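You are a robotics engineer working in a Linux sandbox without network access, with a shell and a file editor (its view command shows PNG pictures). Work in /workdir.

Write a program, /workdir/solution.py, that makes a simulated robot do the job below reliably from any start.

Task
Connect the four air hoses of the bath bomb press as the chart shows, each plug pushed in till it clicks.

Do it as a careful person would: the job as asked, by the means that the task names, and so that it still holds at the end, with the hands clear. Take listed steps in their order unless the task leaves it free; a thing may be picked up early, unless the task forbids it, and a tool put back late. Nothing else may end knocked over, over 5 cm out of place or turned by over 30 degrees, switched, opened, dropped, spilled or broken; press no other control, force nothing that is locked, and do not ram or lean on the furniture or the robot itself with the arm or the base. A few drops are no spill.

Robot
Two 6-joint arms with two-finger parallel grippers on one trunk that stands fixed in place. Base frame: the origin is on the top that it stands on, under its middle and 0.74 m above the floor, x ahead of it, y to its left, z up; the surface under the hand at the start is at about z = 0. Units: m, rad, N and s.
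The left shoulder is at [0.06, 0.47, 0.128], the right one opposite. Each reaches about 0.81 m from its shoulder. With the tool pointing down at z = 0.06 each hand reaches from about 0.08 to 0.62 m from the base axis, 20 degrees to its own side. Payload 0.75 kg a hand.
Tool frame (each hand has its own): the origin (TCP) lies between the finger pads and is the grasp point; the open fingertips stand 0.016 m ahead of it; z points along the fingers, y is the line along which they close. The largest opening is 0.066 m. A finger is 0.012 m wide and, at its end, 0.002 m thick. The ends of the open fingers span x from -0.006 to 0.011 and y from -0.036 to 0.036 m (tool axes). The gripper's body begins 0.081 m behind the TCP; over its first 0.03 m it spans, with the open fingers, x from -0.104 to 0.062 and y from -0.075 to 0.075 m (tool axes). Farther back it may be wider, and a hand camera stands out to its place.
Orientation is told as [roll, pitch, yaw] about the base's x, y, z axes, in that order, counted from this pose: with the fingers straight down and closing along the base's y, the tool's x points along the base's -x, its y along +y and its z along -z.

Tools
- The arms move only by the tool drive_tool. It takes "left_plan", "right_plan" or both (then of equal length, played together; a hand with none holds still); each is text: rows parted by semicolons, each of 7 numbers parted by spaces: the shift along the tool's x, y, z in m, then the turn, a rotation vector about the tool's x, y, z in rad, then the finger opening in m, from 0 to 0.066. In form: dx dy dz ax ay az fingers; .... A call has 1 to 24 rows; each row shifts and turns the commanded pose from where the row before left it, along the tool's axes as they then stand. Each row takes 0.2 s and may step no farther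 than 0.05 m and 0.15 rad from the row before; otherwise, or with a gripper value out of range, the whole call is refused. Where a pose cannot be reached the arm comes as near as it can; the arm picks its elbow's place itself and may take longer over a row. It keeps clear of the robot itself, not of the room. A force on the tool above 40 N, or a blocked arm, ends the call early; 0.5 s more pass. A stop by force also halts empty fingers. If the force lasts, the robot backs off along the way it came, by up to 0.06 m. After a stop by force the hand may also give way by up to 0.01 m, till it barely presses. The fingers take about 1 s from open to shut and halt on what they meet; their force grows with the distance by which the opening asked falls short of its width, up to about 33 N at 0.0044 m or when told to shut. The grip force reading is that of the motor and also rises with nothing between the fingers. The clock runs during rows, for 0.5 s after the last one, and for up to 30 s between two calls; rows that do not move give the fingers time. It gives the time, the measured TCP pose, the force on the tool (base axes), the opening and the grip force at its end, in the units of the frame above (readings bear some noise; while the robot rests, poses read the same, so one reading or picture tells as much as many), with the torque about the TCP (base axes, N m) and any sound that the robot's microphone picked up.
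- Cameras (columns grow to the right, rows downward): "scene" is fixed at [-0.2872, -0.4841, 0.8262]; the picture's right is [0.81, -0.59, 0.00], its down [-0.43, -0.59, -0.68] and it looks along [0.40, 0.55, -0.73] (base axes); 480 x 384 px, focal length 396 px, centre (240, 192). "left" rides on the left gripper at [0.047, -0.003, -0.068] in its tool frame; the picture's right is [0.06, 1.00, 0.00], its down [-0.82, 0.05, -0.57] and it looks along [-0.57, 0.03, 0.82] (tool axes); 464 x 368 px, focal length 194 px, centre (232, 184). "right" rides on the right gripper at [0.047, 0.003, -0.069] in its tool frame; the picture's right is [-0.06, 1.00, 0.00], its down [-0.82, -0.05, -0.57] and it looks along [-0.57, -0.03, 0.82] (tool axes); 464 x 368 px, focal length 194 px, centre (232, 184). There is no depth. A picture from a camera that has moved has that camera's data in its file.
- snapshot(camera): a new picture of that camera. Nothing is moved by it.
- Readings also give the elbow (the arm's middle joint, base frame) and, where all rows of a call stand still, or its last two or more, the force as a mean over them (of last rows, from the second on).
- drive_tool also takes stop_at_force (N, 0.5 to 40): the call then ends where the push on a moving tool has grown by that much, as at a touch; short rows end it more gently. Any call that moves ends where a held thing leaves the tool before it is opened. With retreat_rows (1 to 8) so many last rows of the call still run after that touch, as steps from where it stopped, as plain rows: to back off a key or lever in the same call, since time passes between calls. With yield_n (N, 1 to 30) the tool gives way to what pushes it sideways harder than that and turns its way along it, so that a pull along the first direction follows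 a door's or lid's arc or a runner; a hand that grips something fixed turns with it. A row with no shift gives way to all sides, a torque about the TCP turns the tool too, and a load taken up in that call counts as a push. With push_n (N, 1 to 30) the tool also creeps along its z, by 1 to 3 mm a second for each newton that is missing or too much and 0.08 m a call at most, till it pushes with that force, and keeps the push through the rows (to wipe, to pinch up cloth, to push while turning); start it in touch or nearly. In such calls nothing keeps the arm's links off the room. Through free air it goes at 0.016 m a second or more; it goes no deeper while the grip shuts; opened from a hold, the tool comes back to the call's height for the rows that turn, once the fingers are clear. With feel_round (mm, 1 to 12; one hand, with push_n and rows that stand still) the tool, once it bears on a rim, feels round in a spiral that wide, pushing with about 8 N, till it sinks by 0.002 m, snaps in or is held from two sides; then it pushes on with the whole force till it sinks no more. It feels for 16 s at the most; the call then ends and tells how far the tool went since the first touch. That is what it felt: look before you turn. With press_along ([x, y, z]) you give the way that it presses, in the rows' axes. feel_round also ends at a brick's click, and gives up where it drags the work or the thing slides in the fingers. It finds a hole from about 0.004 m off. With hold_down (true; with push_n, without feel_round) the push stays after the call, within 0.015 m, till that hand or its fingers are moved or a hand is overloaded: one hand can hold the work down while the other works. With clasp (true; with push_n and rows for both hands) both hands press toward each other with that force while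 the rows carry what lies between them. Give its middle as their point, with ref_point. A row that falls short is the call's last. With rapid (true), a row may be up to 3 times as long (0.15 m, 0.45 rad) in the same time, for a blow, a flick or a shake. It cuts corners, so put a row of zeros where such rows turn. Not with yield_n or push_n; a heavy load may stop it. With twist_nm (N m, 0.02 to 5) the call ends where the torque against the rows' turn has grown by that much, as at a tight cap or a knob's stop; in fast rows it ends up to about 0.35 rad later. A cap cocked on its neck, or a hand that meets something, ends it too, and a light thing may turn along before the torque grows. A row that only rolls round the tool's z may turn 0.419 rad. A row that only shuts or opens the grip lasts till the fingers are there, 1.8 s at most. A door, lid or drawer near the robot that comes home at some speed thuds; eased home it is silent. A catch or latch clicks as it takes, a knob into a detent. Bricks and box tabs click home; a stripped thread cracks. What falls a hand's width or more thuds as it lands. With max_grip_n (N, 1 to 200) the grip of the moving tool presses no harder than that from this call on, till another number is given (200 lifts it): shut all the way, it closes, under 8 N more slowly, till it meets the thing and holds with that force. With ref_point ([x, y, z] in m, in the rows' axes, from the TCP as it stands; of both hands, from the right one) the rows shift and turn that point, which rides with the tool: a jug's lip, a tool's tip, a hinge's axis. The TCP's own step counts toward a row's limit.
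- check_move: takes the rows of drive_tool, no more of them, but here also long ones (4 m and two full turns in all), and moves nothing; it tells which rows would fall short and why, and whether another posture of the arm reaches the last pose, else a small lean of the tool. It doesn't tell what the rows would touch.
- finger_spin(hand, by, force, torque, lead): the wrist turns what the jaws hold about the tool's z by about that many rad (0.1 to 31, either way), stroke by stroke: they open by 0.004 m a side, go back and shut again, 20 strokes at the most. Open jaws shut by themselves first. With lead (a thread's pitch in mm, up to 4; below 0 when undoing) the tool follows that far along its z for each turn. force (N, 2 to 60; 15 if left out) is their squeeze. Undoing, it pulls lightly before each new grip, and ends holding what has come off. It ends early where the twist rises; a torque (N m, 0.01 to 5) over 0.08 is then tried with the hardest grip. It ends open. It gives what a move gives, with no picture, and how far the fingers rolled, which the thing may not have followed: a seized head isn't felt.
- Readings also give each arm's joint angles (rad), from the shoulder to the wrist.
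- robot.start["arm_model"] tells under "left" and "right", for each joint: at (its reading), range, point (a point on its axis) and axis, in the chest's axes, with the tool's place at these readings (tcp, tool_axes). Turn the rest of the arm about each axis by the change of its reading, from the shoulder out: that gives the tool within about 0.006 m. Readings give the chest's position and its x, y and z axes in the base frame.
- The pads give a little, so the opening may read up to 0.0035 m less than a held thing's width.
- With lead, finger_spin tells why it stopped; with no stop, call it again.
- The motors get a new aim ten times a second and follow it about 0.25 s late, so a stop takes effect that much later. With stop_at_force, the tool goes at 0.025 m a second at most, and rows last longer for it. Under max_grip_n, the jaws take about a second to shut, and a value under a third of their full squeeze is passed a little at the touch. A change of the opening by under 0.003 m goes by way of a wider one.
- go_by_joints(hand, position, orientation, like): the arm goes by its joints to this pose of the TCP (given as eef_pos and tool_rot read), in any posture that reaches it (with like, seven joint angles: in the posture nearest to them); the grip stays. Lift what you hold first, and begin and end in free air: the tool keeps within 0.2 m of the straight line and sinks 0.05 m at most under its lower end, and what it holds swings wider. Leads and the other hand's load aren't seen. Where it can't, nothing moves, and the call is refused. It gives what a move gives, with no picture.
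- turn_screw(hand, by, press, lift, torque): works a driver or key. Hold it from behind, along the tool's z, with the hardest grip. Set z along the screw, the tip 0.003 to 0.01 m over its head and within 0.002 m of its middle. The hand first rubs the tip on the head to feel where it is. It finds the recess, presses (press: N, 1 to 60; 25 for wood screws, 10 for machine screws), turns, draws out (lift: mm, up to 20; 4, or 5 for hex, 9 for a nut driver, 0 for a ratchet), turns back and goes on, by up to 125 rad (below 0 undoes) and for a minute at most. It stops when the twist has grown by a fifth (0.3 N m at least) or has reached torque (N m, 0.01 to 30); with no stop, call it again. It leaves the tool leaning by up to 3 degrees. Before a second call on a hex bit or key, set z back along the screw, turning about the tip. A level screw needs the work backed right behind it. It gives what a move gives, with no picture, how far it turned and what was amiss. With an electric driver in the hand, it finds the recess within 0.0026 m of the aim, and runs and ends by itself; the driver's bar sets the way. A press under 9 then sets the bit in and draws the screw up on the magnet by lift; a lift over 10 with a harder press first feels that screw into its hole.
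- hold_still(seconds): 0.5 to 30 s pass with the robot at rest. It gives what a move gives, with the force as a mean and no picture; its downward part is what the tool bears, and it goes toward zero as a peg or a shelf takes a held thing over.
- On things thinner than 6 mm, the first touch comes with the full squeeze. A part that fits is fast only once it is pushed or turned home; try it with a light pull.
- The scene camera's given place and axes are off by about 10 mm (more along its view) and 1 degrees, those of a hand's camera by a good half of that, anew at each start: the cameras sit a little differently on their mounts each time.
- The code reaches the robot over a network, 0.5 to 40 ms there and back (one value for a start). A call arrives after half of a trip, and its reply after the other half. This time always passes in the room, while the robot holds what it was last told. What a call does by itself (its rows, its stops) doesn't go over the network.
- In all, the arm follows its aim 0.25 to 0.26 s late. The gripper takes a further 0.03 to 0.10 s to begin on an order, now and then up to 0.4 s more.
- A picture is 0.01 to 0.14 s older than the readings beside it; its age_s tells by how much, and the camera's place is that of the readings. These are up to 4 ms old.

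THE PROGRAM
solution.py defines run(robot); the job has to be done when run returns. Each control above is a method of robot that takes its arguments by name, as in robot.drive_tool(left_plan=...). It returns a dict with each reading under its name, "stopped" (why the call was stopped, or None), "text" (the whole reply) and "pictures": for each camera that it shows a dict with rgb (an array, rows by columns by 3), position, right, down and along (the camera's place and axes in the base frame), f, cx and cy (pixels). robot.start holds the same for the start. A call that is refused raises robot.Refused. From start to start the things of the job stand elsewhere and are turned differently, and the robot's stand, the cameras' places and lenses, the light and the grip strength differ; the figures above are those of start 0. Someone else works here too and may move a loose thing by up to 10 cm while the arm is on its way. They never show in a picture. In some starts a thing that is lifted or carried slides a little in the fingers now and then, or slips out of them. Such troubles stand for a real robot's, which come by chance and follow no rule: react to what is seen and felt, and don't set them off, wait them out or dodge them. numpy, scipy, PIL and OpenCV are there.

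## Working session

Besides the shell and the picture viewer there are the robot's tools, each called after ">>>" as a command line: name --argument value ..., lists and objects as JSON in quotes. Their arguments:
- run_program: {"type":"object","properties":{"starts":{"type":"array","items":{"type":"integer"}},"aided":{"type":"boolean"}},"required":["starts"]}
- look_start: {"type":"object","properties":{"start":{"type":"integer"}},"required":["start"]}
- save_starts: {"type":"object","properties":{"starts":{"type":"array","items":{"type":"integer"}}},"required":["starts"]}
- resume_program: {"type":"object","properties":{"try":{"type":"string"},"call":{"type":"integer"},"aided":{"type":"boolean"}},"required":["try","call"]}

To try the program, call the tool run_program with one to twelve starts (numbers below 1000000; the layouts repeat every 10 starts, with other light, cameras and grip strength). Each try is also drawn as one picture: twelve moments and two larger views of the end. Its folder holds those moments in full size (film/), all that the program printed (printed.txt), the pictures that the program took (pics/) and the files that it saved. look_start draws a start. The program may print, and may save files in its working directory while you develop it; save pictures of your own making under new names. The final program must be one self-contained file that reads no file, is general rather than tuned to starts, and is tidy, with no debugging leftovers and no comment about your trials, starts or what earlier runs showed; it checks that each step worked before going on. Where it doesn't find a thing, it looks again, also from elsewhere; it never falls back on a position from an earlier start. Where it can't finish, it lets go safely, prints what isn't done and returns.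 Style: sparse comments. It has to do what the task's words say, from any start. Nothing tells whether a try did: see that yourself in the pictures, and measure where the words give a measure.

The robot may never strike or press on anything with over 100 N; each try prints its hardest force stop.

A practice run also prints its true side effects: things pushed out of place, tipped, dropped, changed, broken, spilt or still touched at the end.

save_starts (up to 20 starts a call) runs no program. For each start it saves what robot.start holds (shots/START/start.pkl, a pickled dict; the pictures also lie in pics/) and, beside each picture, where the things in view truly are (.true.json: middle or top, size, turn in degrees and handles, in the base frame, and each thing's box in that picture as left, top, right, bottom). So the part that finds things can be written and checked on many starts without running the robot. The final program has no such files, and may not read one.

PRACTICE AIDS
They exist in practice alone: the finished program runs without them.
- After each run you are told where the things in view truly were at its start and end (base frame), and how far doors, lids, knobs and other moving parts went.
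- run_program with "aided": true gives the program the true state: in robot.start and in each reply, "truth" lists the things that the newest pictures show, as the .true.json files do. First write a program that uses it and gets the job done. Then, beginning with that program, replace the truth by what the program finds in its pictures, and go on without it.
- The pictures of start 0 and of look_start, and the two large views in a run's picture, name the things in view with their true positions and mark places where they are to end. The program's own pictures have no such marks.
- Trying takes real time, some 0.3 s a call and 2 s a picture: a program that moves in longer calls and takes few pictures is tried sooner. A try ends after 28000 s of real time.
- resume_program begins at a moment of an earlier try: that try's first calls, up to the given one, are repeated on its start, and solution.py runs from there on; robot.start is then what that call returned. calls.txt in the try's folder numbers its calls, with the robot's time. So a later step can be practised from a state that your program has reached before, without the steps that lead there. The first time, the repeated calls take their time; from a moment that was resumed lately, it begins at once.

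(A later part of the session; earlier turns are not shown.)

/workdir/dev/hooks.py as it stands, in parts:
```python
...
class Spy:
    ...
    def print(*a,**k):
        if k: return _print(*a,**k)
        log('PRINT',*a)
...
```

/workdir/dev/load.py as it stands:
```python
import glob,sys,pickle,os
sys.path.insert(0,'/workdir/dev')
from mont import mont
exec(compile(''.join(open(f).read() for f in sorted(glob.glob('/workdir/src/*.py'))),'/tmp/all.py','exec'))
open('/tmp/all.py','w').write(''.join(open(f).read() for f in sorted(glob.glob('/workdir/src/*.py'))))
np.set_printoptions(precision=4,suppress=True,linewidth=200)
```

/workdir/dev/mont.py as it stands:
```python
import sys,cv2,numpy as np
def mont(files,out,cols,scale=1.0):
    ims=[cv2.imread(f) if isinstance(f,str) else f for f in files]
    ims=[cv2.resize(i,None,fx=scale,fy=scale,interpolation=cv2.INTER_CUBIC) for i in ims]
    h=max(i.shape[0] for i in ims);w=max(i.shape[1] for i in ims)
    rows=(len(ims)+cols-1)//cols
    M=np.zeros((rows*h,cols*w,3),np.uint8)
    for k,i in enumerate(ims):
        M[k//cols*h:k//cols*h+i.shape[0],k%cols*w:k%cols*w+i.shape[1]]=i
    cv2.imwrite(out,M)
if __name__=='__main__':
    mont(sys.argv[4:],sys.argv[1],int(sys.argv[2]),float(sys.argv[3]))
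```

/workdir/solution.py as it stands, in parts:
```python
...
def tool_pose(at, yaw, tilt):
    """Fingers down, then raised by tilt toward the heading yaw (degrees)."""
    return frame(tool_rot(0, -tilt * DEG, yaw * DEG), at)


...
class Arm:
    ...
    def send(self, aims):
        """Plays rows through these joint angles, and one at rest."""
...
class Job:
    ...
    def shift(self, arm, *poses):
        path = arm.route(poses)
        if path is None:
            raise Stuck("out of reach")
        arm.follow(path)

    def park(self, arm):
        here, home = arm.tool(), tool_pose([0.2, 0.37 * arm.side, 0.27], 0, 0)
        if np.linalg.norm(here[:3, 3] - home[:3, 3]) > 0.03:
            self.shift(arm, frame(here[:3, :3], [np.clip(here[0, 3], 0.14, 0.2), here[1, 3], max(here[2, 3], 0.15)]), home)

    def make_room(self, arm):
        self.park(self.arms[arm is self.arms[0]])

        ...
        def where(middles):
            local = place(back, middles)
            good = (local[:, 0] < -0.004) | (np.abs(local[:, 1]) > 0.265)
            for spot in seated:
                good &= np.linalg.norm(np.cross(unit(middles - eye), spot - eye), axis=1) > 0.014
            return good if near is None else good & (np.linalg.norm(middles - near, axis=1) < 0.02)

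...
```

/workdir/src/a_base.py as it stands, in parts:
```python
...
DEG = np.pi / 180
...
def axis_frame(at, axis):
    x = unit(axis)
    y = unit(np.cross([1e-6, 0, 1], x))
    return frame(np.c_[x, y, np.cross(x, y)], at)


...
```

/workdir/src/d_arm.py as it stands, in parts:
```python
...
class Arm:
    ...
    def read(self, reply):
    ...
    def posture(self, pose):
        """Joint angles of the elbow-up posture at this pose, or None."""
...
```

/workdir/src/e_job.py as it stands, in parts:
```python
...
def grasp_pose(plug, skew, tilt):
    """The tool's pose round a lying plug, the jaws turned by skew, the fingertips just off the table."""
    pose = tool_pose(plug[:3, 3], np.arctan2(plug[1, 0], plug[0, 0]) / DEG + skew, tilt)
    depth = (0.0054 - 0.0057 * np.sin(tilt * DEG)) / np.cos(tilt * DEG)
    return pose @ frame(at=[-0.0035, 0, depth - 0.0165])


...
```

View /workdir/runs/013_start6/film.png

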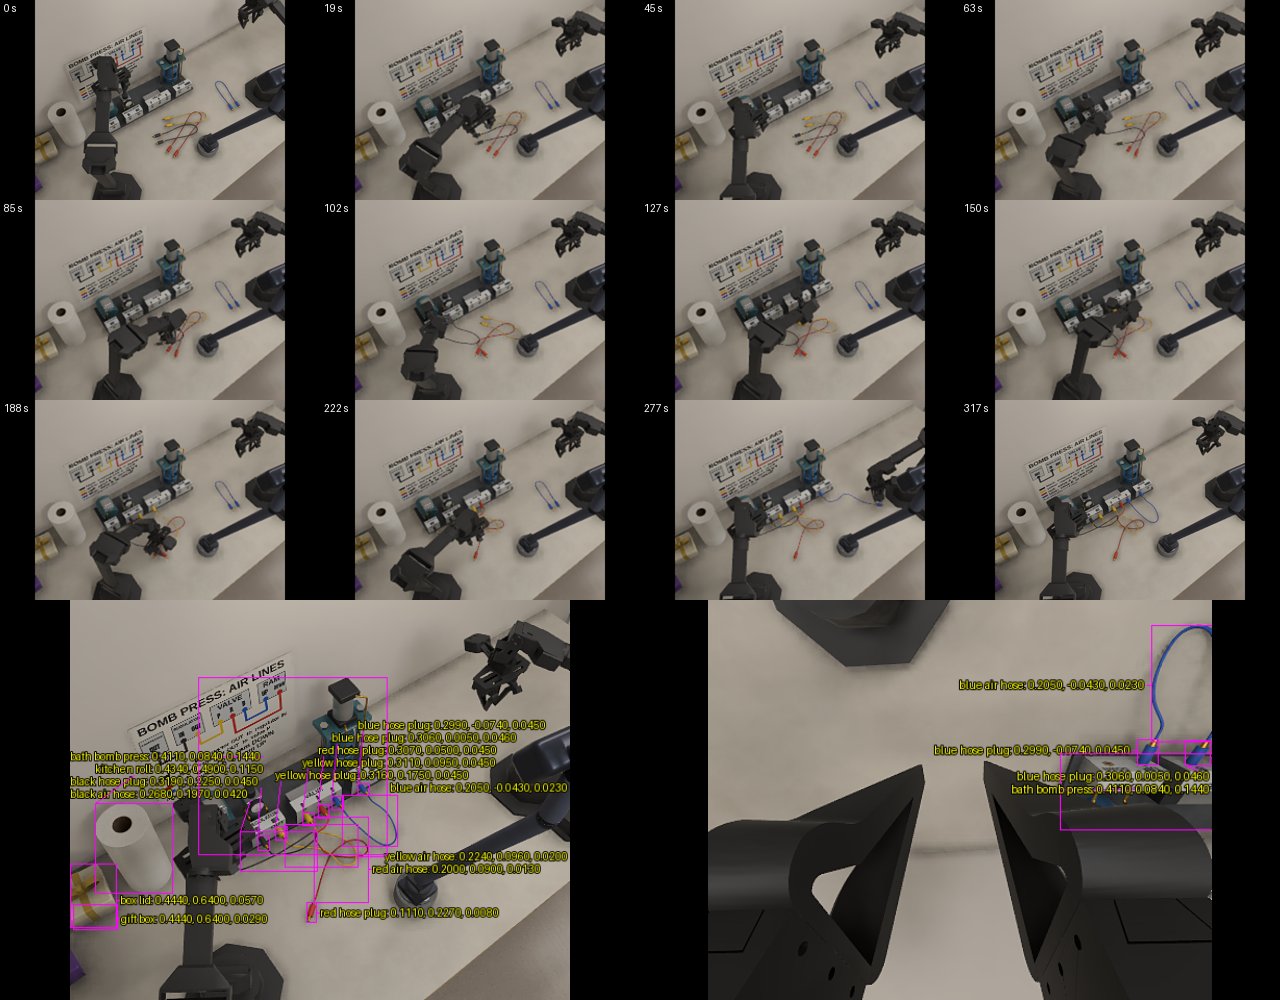

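```bash
cd /workdir; awk '$1>=166 && $1<=184 || $1>=210 && $1<=228 || $1>=243' runs/013_start6/log.txt | cut -c1-200; python3 - <<'E'
import pickle,numpy as np
np.set_printoptions(precision=1,suppress=True,linewidth=200)
D=pickle.load(open('/workdir/runs/013_start6/data.pkl','rb'))
for k,(h,n,aim,q,F) in enumerate(D):
    if n in('creep','follow') and k>len(D)-32: print(k,h,n,(aim-q)*1e3,(q-D[k-1][3])*1e3,F,q)
E
```

```text
166 choose ('left', '(94.5 190.5 7.4 y-165 p0.0)', 0, 4)
170   fit #36 (94.0 188.6 6.1 y-167 p-3.6) 0.98 [(91, 192, 9, 47, 84), (119, 218, 8, 116, 90)]
171     creep [ 0.5  0.5  0.3 -0.2  0.1  0.5] [ 1.6 -0.5  3. ]
172   fit #37 (94.7 188.8 7.7 y-167 p-4.6) 0.97 [(91, 192, 9, 47, 84), (119, 218, 8, 116, 90)]
173     creep [-0.1 -0.8  0.6 -0.1  0.2 -0.3] [1.1 0.  3.8]
174   fit #38 (94.7 188.7 8.0 y-167 p-5.1) 0.94 [(91, 192, 9, 47, 84), (119, 218, 8, 116, 90)]
175     creep [ 0.4 -0.6 -0.4 -0.   0.3 -0.4] [0.7 0.1 3.6]
176 pick (x3.2 y-0.0 z12.9 tilt30.3 yaw0.0) 0.0136 [ 2.5 -2.2  3.7]
180     creep [-0.7  0.7 -1.8  0.5  0.  -0.1] [ 2.8 -8.3 -2.4]
181   fit #39 (x2.1 y-0.1 z12.2 tilt30.6 yaw-0.2) from (x3.2 y-0.0 z12.9 tilt30.3 yaw0.0) (276.2 49.6 42.8 y-4 p-0.3) 0.98 [(275, 53, 43, -175, 89), (111, 227, 8, 129, 90)]
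181   port [ 1.3 -0.6 -0.3]
182     creep [-1.8 -1.1  1.2 -0.2 -0.1 -0.1] [-2.9  8.3  1.2]
183     creep [ 0.5  0.  -0.4 -0.4  0.2  0. ] [-4.   9.4  0.4]
183   at mouth [-2.5  0.3 -0.4 -0.4  0.2  0. ]
184     creep [-0.9  0.3  0.1  0.3 -0.3 -0.3] [-2.3  6.9  0.9]
210 choose ('right', '(99.0 -255.0 7.4 y165 p0.0)', 0, 6)
214   fit #44 (97.4 -255.0 5.3 y168 p0.6) 0.82 [(91, -296, 7, 170, 90), (100, -254, 7, 168, 90)]
215     creep [-0.2 -0.7 -0.7  0.2 -0.2  0.3] [0.9 0.  3.1]
216   fit #45 (96.9 -254.9 5.0 y168 p2.1) 0.85 [(91, -296, 7, 170, 90), (100, -254, 7, 168, 90)]
217     creep [-1.4  0.9  0.8  0.1  0.2  0.4] [1.7 0.4 2.9]
218   fit #46 (96.9 -254.8 5.1 y168 p2.4) 0.83 [(91, -296, 7, 170, 90), (100, -254, 7, 168, 90)]
219     creep [ 0.3  0.6  0.6 -0.2  0.2 -0.3] [-1.  -1.9 10.3]
220 pick (x3.7 y0.0 z13.8 tilt22.7 yaw0.0) 0.0136 [-1.7 -2.5 11.5]
224     creep [ 0.8  0.8  1.9 -0.1  0.1  0. ] [-2.  -3.3 -3.3]
225   fit #47 (x3.7 y-0.2 z13.2 tilt24.2 yaw0.1) from (x3.7 y0.0 z13.8 tilt22.7 yaw0.0) (267.6 -75.3 46.0 y-4 p-1.6) 0.82 [(82, -301, 8, -134, 90), (268, -72, 47, -6, 87)]
225   port [ 0.7 -0.1 -0.6]
226     creep [ 1.1  1.1 -1.8  0.   0.1  0.4] [0.1 1.  1.6]
227     creep [-0.6 -0.4 -0.6  0.  -0.1 -0.4] [-3.5 -7.9 -0.1]
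227   at mouth [-3.6 -0.2 -0.6  0.  -0.1 -0.4]
228     creep [-0.4  1.  -0.2  0.2  0.   0.1] [-3.4 -8.5  0. ]
243 choose ('right', '(81.0 -301.5 7.4 y-135 p0.0)', 0, 5)
247   fit #49 (79.2 -301.0 6.3 y-135 p0.0) 0.84 [(82, -301, 8, -134, 90), (299, -74, 46, -5, 89)]
248     creep [ 0.6 -0.9 -1.1  0.1  0.2  0.2] [0.9 1.5 2.4]
249   fit #50 (79.4 -300.9 7.0 y-135 p-0.2) 0.83 [(82, -301, 8, -134, 90), (299, -74, 46, -5, 89)]
250     creep [ 1.   0.2  0.6 -0.   0.  -0. ] [0.9 2.  2.5]
251   fit #51 (79.1 -301.1 6.6 y-135 p0.5) 0.82 [(82, -301, 8, -134, 90), (299, -74, 46, -5, 89)]
252     creep [-0.9 -0.2 -0.5 -0.2 -0.2  0.1] [1.6 2.2 3.1]
253 pick (x4.0 y0.0 z12.5 tilt24.6 yaw-0.0) 0.0136 [1.1 0.1 2.7]
257     creep [-1.5  0.  -4.  -0.3 -0.1  0.2] [ 3.4 12.3 -1.7]
258   fit #52 (x4.6 y-0.2 z12.5 tilt24.6 yaw-0.3) from (x4.0 y0.0 z12.5 tilt24.6 yaw-0.0) (270.9 3.7 39.2 y-4 p0.0) 0.84 [(271, 7, 39, -3, 90), (299, -74, 45, -5, 89)]
258   port [0.8 0.1 0. ]
259     creep [-0.  -1.9 -1.  -0.4  0.3 -0.3] [-1.6 -0.6 -4.9]
261     creep [-1.5 -2.2 -7.7 -1.2  0.2  0. ] [ 0.  -2.8  1.8]
261   at mouth [-4.5 -2.  -7.7 -1.2  0.2  0. ]
262     creep [-2.2  1.4 -5.1 -0.2  0.4 -0. ] [-1.5  0.1 -3.7]
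263     bear [ 0.8  1.  -0.4  0.1  0.3 -0.1] [-0.9  8.8 -3.7]
264     bear [ 4.  -0.7 -0.4  0.2  0.3 -0.4] [-0.5 14.3 -4.7]
265     bear [ 6.3 -1.2 -0.6  0.2  0.3 -0. ] [-3.6  8.4 -8.8]
266     bear [ 6.6 -1.4  0.3  0.1  0.3 -0.1] [-10.1  -2.9 -10.3]
267     bear [ 7.4 -1.7  0.4 -0.   0.3  0.2] [-11.6  -4.3  -9.8]
268     bear [ 7.9 -1.8  1.  -0.   0.3 -0.1] [-15.8  -8.4  -8.7]
269     bear [ 8.3 -1.9  0.9 -0.   0.3 -0.2] [-20.6 -13.2  -8. ]
270     bear [10.7 -2.2  0.7  0.1  0.2 -0.5] [-21.8 -10.6  -5.5]
271 HEARD snap
271     bear [12.4 -2.   0.5 -0.1  0.1 -0.4] [-26.2 -11.2  -2.9]
273     bear [12.2 -1.1  0.8  0.2 -0.1 -0.1] [14.4 16.  -6.4]
274   pushed True
274 insert True
274 PRINT blue plug clicked into valve B
164 right follow [  0.9 -14.   -6.7   6.5  -5.6  -7.7] [ 36.1 -69.  -51.8  27.1 147.  -30.7] [ 0.2 -0.7 -4.4] [ 1.2  0.3  1.6 -0.4  1.1  1.5]
165 right follow [ 4.1 14.2 -4.5  2.1  8.8  9.4] [-134.6 -838.1  718.2  534.   174.2 -417.3] [0.1 5.6 1.1] [ 1.1 -0.5  2.4  0.1  1.3  1.1]
166 right follow [ 6.4  1.5 13.4  3.4 -4.1 -6.8] [  112.    344.4    32.8   112.7   -12.  -3861.8] [1.8 0.7 3. ] [ 1.2 -0.2  2.4  0.2  1.3 -2.8]
167 right creep [9.9 8.4 4.4 3.  1.6 5.8] [   8.6   81.2   61.4   14.6 -129.8  -37.3] [0.9 1.5 2.4] [ 1.2 -0.1  2.4  0.2  1.2 -2.8]
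168 right creep [ 9.7  9.5 11.   4.9 -6.6 -2.7] [  2.4  40.7   8.7   1.6 -47.3  -6.6] [0.9 2.  2.5] [ 1.2 -0.1  2.5  0.2  1.1 -2.8]
169 right creep [ -0.8   7.4   8.4   5.4  -2.3 -11.7] [ 12.1  28.7  12.4   3.  -39.7   0.6] [1.6 2.2 3.1] [ 1.2 -0.   2.5  0.2  1.1 -2.8]
171 right follow [ 4.4 13.1 -6.3 -6.6  2.   6.2] [  100.5   595.7 -1113.5  -664.5    78.8  4415.7] [0.5 1.6 3.6] [ 1.4  0.6  1.4 -0.4  1.2  1.6]
172 right creep [ -2.   -0.1   3.5  -3.8 -13.6  -1.3] [-37.6  36.4 -33.5  -5.9  -0.8 -33.9] [ -2.5 -10.6  -0.6] [ 1.3  0.6  1.3 -0.4  1.2  1.6]
173 right creep [  0.6 -12.8   1.6   0.7   2.1   0.2] [  6.1  -3.9  14.7  -4.2 -15.7   6. ] [ 3.4 12.3 -1.7] [ 1.3  0.6  1.3 -0.4  1.1  1.6]
174 right creep [ -2.6 -10.1  -7.7  -1.1  -3.9  -3.1] [-25.5  -1.5 -17.7   8.8  10.1 -32.5] [-1.6 -0.6 -4.9] [ 1.3  0.6  1.3 -0.4  1.2  1.5]
175 right creep [-3.4 13.6 -7.8 -4.4  8.6 -2.6] [-16.3  -1.3 -12.4  -0.8 -19.5 -18.2] [-3.6 -7.4 -0.5] [ 1.3  0.6  1.3 -0.4  1.1  1.5]
176 right creep [ 2.  -7.2  5.  -1.4 -4.6  4.4] [ 4.8 20.8  2.  -3.1 17.7  1.8] [ 0.  -2.8  1.8] [ 1.3  0.6  1.3 -0.4  1.2  1.5]
177 right creep [ -7.4 -19.1  -1.1  -3.1  -2.6  -5.7] [ -9.    1.5 -13.5   7.8  -7.8  -7.8] [-1.5  0.1 -3.7] [ 1.3  0.6  1.3 -0.4  1.1  1.5]
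191 right follow [  5.   12.5 -10.8   5.4  -0.2  -6.8] [ 27.7 -79.2 -50.9  13.4 129.5 -22.9] [ 1.1  0.1 -5.6] [ 1.3  0.5  1.2 -0.4  1.3  1.5]
192 right follow [ 41.8  22.8 -10.  -22.3  11.   36.2] [ -685.9 -1145.3   731.    467.    481.7  -875.2] [ 0.4  3.2 -0.5] [ 0.6 -0.6  2.   0.   1.7  0.6]
```

```bash
cd /workdir; cat > dev/exp.py <<'E'
import pickle
def run(robot):
    job=Job(robot);out={}
    for a in job.arms: job.park(a)
    for name,a,y in(('far',job.arms[1],.02),('near',job.arms[0],.28)):
        job.make_room(a);job.shift(a,tool_pose([.22,y,.15],0,25),tool_pose([.23,y,.08],0,25));base=a.aim.copy();L=[]
        seq=list(range(0,28,3))+list(range(24,-28,-3))+list(range(-24,28,6))+list(range(18,-28,-6))+[30,-30,30,0,-30,0,30,15,0,-15,-30,-15,0,15,30]
        for s in seq:
            aim=base+s*1e-3*np.array([1,1,-1,1,1,1]);a.send([(a.aim+aim)/2,aim]);L.append((s,(a.q-base)*1e3*[1,1,-1,1,1,1]))
        for c in(0,4,8,4,0,-4,0):
            a.send([base+(c+s)*1e-3*np.array([1,1,-1,1,1,1])*np.where(np.arange(6)<3,1,1) for s in(24,24,-20,-20,16,16,-12,-12,8,8,-4,-4,0)]);L.append((100+c,(a.q-base)*1e3*[1,1,-1,1,1,1]))
        out[name]=L
    pickle.dump(out,open('fr.pkl','wb'))
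E
cat src/*.py dev/exp.py > solution.py
```

```text
(no output)
```

>>> run_program --starts '[6]' --aided true

```text
start 6: the program ran to its end; ended at 200 s after 139 calls; force stops 0; side effects: none; picture: runs/014_start6/film.png
truly, at the start (base frame, m): black air hose middle [0.139, 0.051, 0.005]; black hose plug middle [0.155, 0.169, 0.007], turned -15.0 degrees; black hose plug middle [0.193, 0.159, 0.007], turned -15.0 degrees; yellow air hose middle [0.175, -0.038, 0.006]; yellow hose plug middle [0.204, 0.076, 0.007], turned -22.0 degrees; yellow hose plug middle [0.241, 0.061, 0.007], turned -22.0 degrees; red air hose middle [0.134, 0.01, 0.004]; red hose plug middle [0.063, 0.142, 0.007], turned 22.0 degrees; red hose plug middle [0.101, 0.156, 0.007], turned 21.0 degrees; blue air hose middle [0.197, -0.298, 0.003]; blue hose plug middle [0.091, -0.296, 0.007], turned 80.0 degrees; blue hose plug middle [0.1, -0.254, 0.007], turned 78.0 degrees; kitchen roll middle [0.434, 0.49, 0.115], turned 110.0 degrees; bath bomb press middle [0.411, 0.084, 0.144], turned -93.0 degrees
truly, at the end (base frame, m): black air hose middle [0.139, 0.051, 0.005]; black hose plug middle [0.155, 0.169, 0.007], turned -15.0 degrees; black hose plug middle [0.193, 0.159, 0.007], turned -15.0 degrees; yellow air hose middle [0.175, -0.038, 0.006]; yellow hose plug middle [0.204, 0.076, 0.007], turned -22.0 degrees; yellow hose plug middle [0.241, 0.061, 0.007], turned -22.0 degrees; red air hose middle [0.134, 0.01, 0.004]; red hose plug middle [0.063, 0.142, 0.007], turned 22.0 degrees; red hose plug middle [0.101, 0.156, 0.007], turned 21.0 degrees; blue air hose middle [0.197, -0.298, 0.003]; blue hose plug middle [0.091, -0.296, 0.007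], turned 80.0 degrees; blue hose plug middle [0.1, -0.254, 0.007], turned 78.0 degrees; bath bomb press middle [0.411, 0.084, 0.144], turned -93.0 degrees; kitchen roll middle [0.434, 0.49, 0.115], turned 110.0 degrees; box lid middle [0.444, 0.64, 0.057], turned -95.0 degrees; gift box middle [0.444, 0.64, 0.029], turned -95.0 degrees
```

```bash
cd /workdir; python3 - <<'E'
import pickle,numpy as np
o=pickle.load(open('/workdir/runs/014_start6/fr.pkl','rb'))
for (s,a),(_,b) in zip(o['far'],o['near']):
    c=s-100 if s>60 else s
    print('%4d'%s,' '.join('%6.1f'%v for v in a),' | ',' '.join('%6.1f'%v for v in b))
E
```

```text
   0    3.0   -3.2    2.1   -2.4    1.9   -2.9  |     3.7   -9.3    2.8    2.5   -0.1   -4.6
   3    3.2   -1.4    0.1   -3.0   -0.6    0.9  |     2.5   -9.5    2.6    2.4    0.7   -2.9
   6    3.7    0.6    0.7   -4.3    0.1    5.9  |     4.0   -4.3    2.5   -0.8    3.4    6.2
   9    3.8    5.1   -1.7    0.9    4.4    9.9  |     5.2    2.7    3.2    2.3    4.7    9.5
  12    5.8    7.3   -0.0    2.9    7.8   11.3  |     2.8    1.5    2.9    5.2    7.0    6.0
  15    9.9   13.5    4.3    3.6   15.8   15.5  |     3.4    9.4    7.0   12.2    9.6    9.8
  18   13.7   15.3    8.2    4.0   19.3   17.9  |     3.9    9.2    6.9   12.2    9.8   10.1
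  21   16.0   16.0    5.8   12.2   17.2   22.0  |     5.4   16.4   14.7   18.7   15.0   10.8
  24   18.7   19.5    9.3   11.1   17.6   21.2  |    10.3   18.5   16.5   18.2   18.1   12.0
  27   22.2   28.3   23.1   14.1   32.7   25.9  |    16.7   22.4   20.7   18.0   24.8   28.8
  24   23.1   29.1   25.6   14.4   33.9   26.8  |    16.4   23.7   21.5   18.0   21.0   26.0
  21   23.1   29.7   26.9   14.5   34.7   26.5  |    15.8   22.8   20.9   14.2   19.9   21.4
  18   22.6   28.7   20.1    8.3   15.7   25.2  |    15.6   22.4   20.5   14.2   19.3   17.5
  15   18.7   28.6   17.4    7.9   13.4   26.4  |    10.1   21.7   21.5   15.1   18.5   11.3
  12   14.3   29.6   18.8    7.8   15.9   22.3  |     5.3   14.4   18.9   12.0    8.6    8.2
   9   10.6   28.4   16.4    7.5   13.4   17.8  |     1.2   11.6   15.8    9.4    6.1    5.2
   6    8.9   25.7    4.2    3.7    1.2   16.8  |    -1.3    8.1   11.5    3.9    3.9    2.4
   3    3.9   23.6    3.1    2.7    0.0   10.5  |    -1.6    7.5   11.0    4.0    3.4    1.1
   0    4.1   23.5    3.9   -6.0    4.8    7.1  |    -2.2    6.5   10.1    4.1    3.3    0.4
  -3    1.3   23.4    3.8   -6.1    2.7    2.8  |    -5.8    1.8    5.6   -2.0   -0.4   -5.2
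  -6   -0.9   18.5   -2.7  -14.9   -4.1    2.1  |    -6.1    0.8    3.9   -8.9   -2.3   -6.1
  -9   -4.0   17.6   -3.3  -14.9   -3.8    1.8  |   -10.5   -5.0    0.3  -10.0   -4.5   -8.4
 -12   -7.1   13.5   -4.0  -16.6   -5.3   -8.0  |   -11.3   -5.7   -4.6  -15.5  -11.7  -10.1
 -15   -8.1    5.6  -14.0  -24.4  -12.1   -7.8  |   -16.7   -7.4   -4.7  -14.5  -12.8  -16.3
 -18  -12.9    3.2  -18.2  -24.6  -16.5   -8.5  |   -19.7   -8.4   -5.5  -17.0  -13.0  -17.4
 -21  -16.8    4.1  -16.5  -26.7  -17.1  -12.4  |   -21.8  -13.3   -9.8  -21.4  -17.9  -22.9
 -24  -19.9   -0.4  -18.0  -26.1  -19.3  -17.7  |   -28.5  -15.8  -12.9  -23.8  -22.5  -28.8
 -27  -22.3   -4.1  -24.5  -34.1  -25.4  -20.0  |   -31.1  -19.9  -16.5  -27.1  -25.8  -33.5
 -24  -23.1   -6.1  -27.3  -33.1  -28.4  -20.7  |   -31.4  -23.1  -18.3  -28.9  -25.8  -35.0
 -18  -22.2   -4.8  -25.2  -28.7  -22.0  -15.7  |   -31.9  -22.5  -17.1  -23.8  -21.1  -30.9
 -12  -17.1   -5.5  -22.6  -21.8  -14.4  -17.0  |   -26.2  -21.5  -19.0  -18.8  -21.4  -21.9
  -6  -11.6   -4.4  -12.6  -14.7   -4.1   -8.6  |   -17.1  -13.3  -14.3  -13.1   -8.9   -8.0
   0   -2.9   -2.3  -12.1  -14.8   -2.7   -0.1  |   -15.0   -9.2   -7.3   -3.0   -1.5  -11.3
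   6    1.6    2.7   -7.6   -5.3   -0.0    0.7  |    -5.8    2.3   -0.4    0.4    4.5   -6.1
  12    7.6   11.6    1.0    0.1    7.4   10.8  |     4.3    7.4    4.2    2.3   11.5   12.9
  18    9.8   18.3    7.5    9.8   13.3   15.7  |     7.3   13.0   10.2    8.6   18.4   17.7
  24   22.2   24.6   16.0    9.3   26.6   24.4  |    14.4   19.6   19.0   19.4   27.8   20.8
  18   21.5   24.2   17.1   11.6   27.5   22.4  |    15.2   19.6   19.5   18.6   23.6   15.4
  12   16.3   25.0   17.6    6.3   17.7   23.2  |     5.2   14.0   17.2   12.7    8.0    9.0
   6    7.9   24.3   14.1    5.5   10.9   10.7  |    -3.1    8.6   12.1    9.3    3.6   -2.8
   0    5.3   23.3    3.9   -5.8    3.4    9.8  |    -4.7    4.5    6.3   -3.3    0.4   -4.4
  -6   -0.1   14.0   -6.4  -12.6   -4.5    2.5  |    -7.3    3.5    4.1  -10.6   -0.0   -3.3
 -12   -8.1   14.3   -4.8  -14.6   -4.0   -2.7  |   -16.5   -5.1   -1.4  -10.0  -11.5  -19.5
 -18  -14.5    7.2  -13.7  -22.3  -16.9   -7.5  |   -18.4   -9.9   -5.1  -16.4   -9.9  -17.3
 -24  -23.1   -0.8  -17.3  -23.7  -21.7  -21.9  |   -27.5  -14.5  -14.8  -23.0  -22.7  -23.6
  30   29.9   24.0   10.4   17.3   21.6   31.6  |    25.2   26.9   22.4   18.6   33.0   30.8
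 -30  -25.8   -8.4  -25.6  -36.6  -23.1  -17.3  |   -29.2  -24.7  -21.4  -33.9  -26.3  -24.5
  30   29.6   25.5   16.1   19.0   27.7   29.9  |    20.3   26.7   22.0   16.3   26.8   28.0
   0    2.7   20.6    0.2   -1.5   -2.6   12.7  |    -1.6   10.7   11.2   -3.9    0.0    0.2
 -30  -26.3   -6.6  -24.0  -31.3  -24.3  -19.7  |   -31.1  -23.9  -21.2  -34.0  -27.8  -30.3
   0   -2.1   -4.2  -13.3   -7.2   -4.5   -2.5  |    -9.0   -2.4   -5.3   -5.6   -1.4    1.3
  30   27.4   29.3   20.4   18.9   28.2   27.8  |    15.2   28.2   24.3   20.6   26.2   23.8
  15   18.1   32.3   21.1   13.1   18.4   22.3  |    10.1   24.8   23.1    8.3   12.3   15.5
   0    2.8   18.1   -5.8   -3.2   -7.0   12.2  |    -2.9    9.4    6.5   -8.1   -3.1    4.0
 -15  -10.7    9.5   -8.7  -19.7  -11.8   -6.2  |   -20.0  -13.1  -11.3  -19.1  -22.2  -17.6
 -30  -25.2   -3.5  -22.7  -35.9  -25.9  -18.8  |   -37.1  -27.5  -26.0  -26.8  -33.9  -38.4
 -15  -19.5   -4.1  -23.1  -26.3  -20.7  -17.5  |   -28.0  -23.2  -24.9  -21.6  -19.7  -21.8
   0   -2.8    1.4   -5.8  -12.5    3.9   -5.5  |    -6.6   -5.4  -12.0  -14.2   -3.0    4.4
  15   12.4   15.5    8.5    5.0   17.6   13.6  |     2.6    9.6    8.2    9.6   14.0    8.6
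  30   25.5   32.7   25.8   21.3   34.1   26.2  |    27.3   26.3   19.7   12.8   29.7   39.2
 100   -0.3   13.1    0.4   -7.7   -4.6    3.6  |   -12.9    5.5    1.2   -2.0   -4.9  -10.4
 104    5.8   15.0    0.7   -4.9    6.0    9.7  |    -4.8    6.0    1.7   -4.2    2.6    1.2
 108    8.2   17.5    2.8    1.5    3.2   10.7  |    -0.7   10.1    9.9    9.1   10.3   -1.9
 104    5.5   19.3    8.0   -2.5    9.9    3.7  |    -4.7    5.3    5.2   -1.4   -0.9   -0.4
 100    0.7   13.7    3.2   -7.5    0.3    2.5  |   -10.4   -0.6   -3.3    1.1   -1.3  -10.8
  96   -5.0   10.8   -8.1  -11.0   -9.7    2.3  |   -11.7   -3.0   -4.9   -4.6   -6.4  -12.1
 100    2.4   14.1   -1.8   -8.4   -1.6    4.9  |    -8.8    5.2    0.3   -7.1    0.9   -3.0
```

```bash
cd /workdir; cat > dev/fake.py <<'E'
exec(open('/workdir/dev/load.py').read())
class Fake:
    class Refused(Exception): pass
    start=pickle.load(open('/workdir/shots/6/start.pkl','rb'))
    def check_move(s,**k): return {}
E
cat > dev/t.py <<'E'
exec(open('/workdir/dev/fake.py').read())
J=Job(Fake());L,R=J.arms
print('right hand, rows y, columns yaw; x=.11 / .2')
for y in np.arange(-.4,.31,.05):
    print('%5.2f'%y,*[''.join('#' if a.posture(grasp_pose(axis_frame([x,y,.0074],[np.cos(w*DEG),np.sin(w*DEG),0]),0,25)) is not None else '.' for w in range(-180,180,15)) for a in(R,L) for x in(.06,.13,.22)])
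for y in np.arange(-.3,.35,.03):
    print('%5.2f'%y,[None if (q:=a.posture(tool_pose([x,y,.058],0,25))) is None else q.round(1).tolist() for a in(R,) for x in(.26,.32)])
E
python3 dev/t.py
```

```text
right hand, rows y, columns yaw; x=.11 / .2
-0.40 ####.....######......### ##...########.....###### #..##################### ........................ ........................ ........................
-0.35 #####...#########...#### ###...##########.####### ##..#################### ........................ ........................ ........................
-0.30 #####...################ ####..################## ##...################### ........................ ........................ ........................
-0.25 #####...################ ####..################## ###..################### ........................ ........................ ........................
-0.20 #####...################ ####...################# ###..################### ....#####............... .....####............... ........................
-0.15 ######.################# #####..################# ####..################## ..#########............. ..##########............ ....#######.............
-0.10 ######.################# #####..################# ####..################## #############........... ##############.......... ..############..........
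-0.05 ######.################# #####..################# ####..################## #################...#### #################....### ################.......#
-0.00 ######.################# #####..################# #####.################## ##################.##### ##################..#### ###################.####
 0.05 #####...################ ####....################ ##.......############### ##################.##### ##################..#### ###################..###
 0.10 #...........############ #..........############# ...........############. ##################.##### ##################..#### ###################..###
 0.15 ..............#########. ..............#########. ..............#######... ##################..#### ##################..#### ###################..###
 0.20 ................#####... ................####.... ........................ #################...#### ##################...### ####################..##
 0.25 ........................ ........................ ........................ #################...#### ###################..### ####################..##
 0.30 ........................ ........................ ........................ #################...#### ###################..### ####################...#
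-0.30 [[1.0, -0.3, 2.5, -0.6, 0.7, 1.4], [0.8, -0.1, 2.4, -0.5, 0.6, 1.2]]
-0.27 [[1.0, -0.2, 2.5, -0.6, 0.7, 1.5], [0.9, -0.1, 2.3, -0.6, 0.7, 1.3]]
-0.24 [[1.1, -0.1, 2.4, -0.6, 0.8, 1.5], [0.9, -0.0, 2.3, -0.6, 0.7, 1.3]]
-0.21 [[1.2, -0.0, 2.3, -0.6, 0.8, 1.5], [1.0, 0.1, 2.2, -0.6, 0.7, 1.4]]
-0.18 [[1.2, 0.1, 2.2, -0.6, 0.8, 1.6], [1.0, 0.1, 2.1, -0.5, 0.8, 1.4]]
-0.15 [[1.2, 0.1, 2.1, -0.6, 0.9, 1.6], [1.1, 0.2, 2.0, -0.5, 0.8, 1.4]]
-0.12 [[1.3, 0.2, 2.0, -0.5, 0.9, 1.6], [1.1, 0.3, 1.9, -0.5, 0.9, 1.4]]
-0.09 [[1.3, 0.3, 1.8, -0.5, 0.9, 1.6], [1.1, 0.4, 1.7, -0.5, 0.9, 1.4]]
-0.06 [[1.3, 0.4, 1.7, -0.5, 1.0, 1.6], [1.2, 0.4, 1.6, -0.5, 1.0, 1.4]]
-0.03 [[1.3, 0.5, 1.6, -0.5, 1.1, 1.5], [1.2, 0.5, 1.5, -0.5, 1.0, 1.4]]
-0.00 [[1.3, 0.5, 1.4, -0.5, 1.1, 1.5], [1.2, 0.6, 1.3, -0.5, 1.1, 1.4]]
 0.03 [[1.3, 0.6, 1.2, -0.5, 1.2, 1.5], [1.2, 0.7, 1.1, -0.4, 1.2, 1.4]]
 0.06 [[1.4, 0.8, 1.0, -0.4, 1.3, 1.5], [1.3, 0.8, 0.9, -0.4, 1.3, 1.3]]
 0.09 [[1.4, 0.9, 0.8, -0.4, 1.4, 1.4], [1.3, 1.0, 0.5, -0.4, 1.5, 1.3]]
 0.12 [None, None]
 0.15 [None, None]
 0.18 [None, None]
 0.21 [None, None]
 0.24 [None, None]
 0.27 [None, None]
 0.30 [None, None]
 0.33 [None, None]
```

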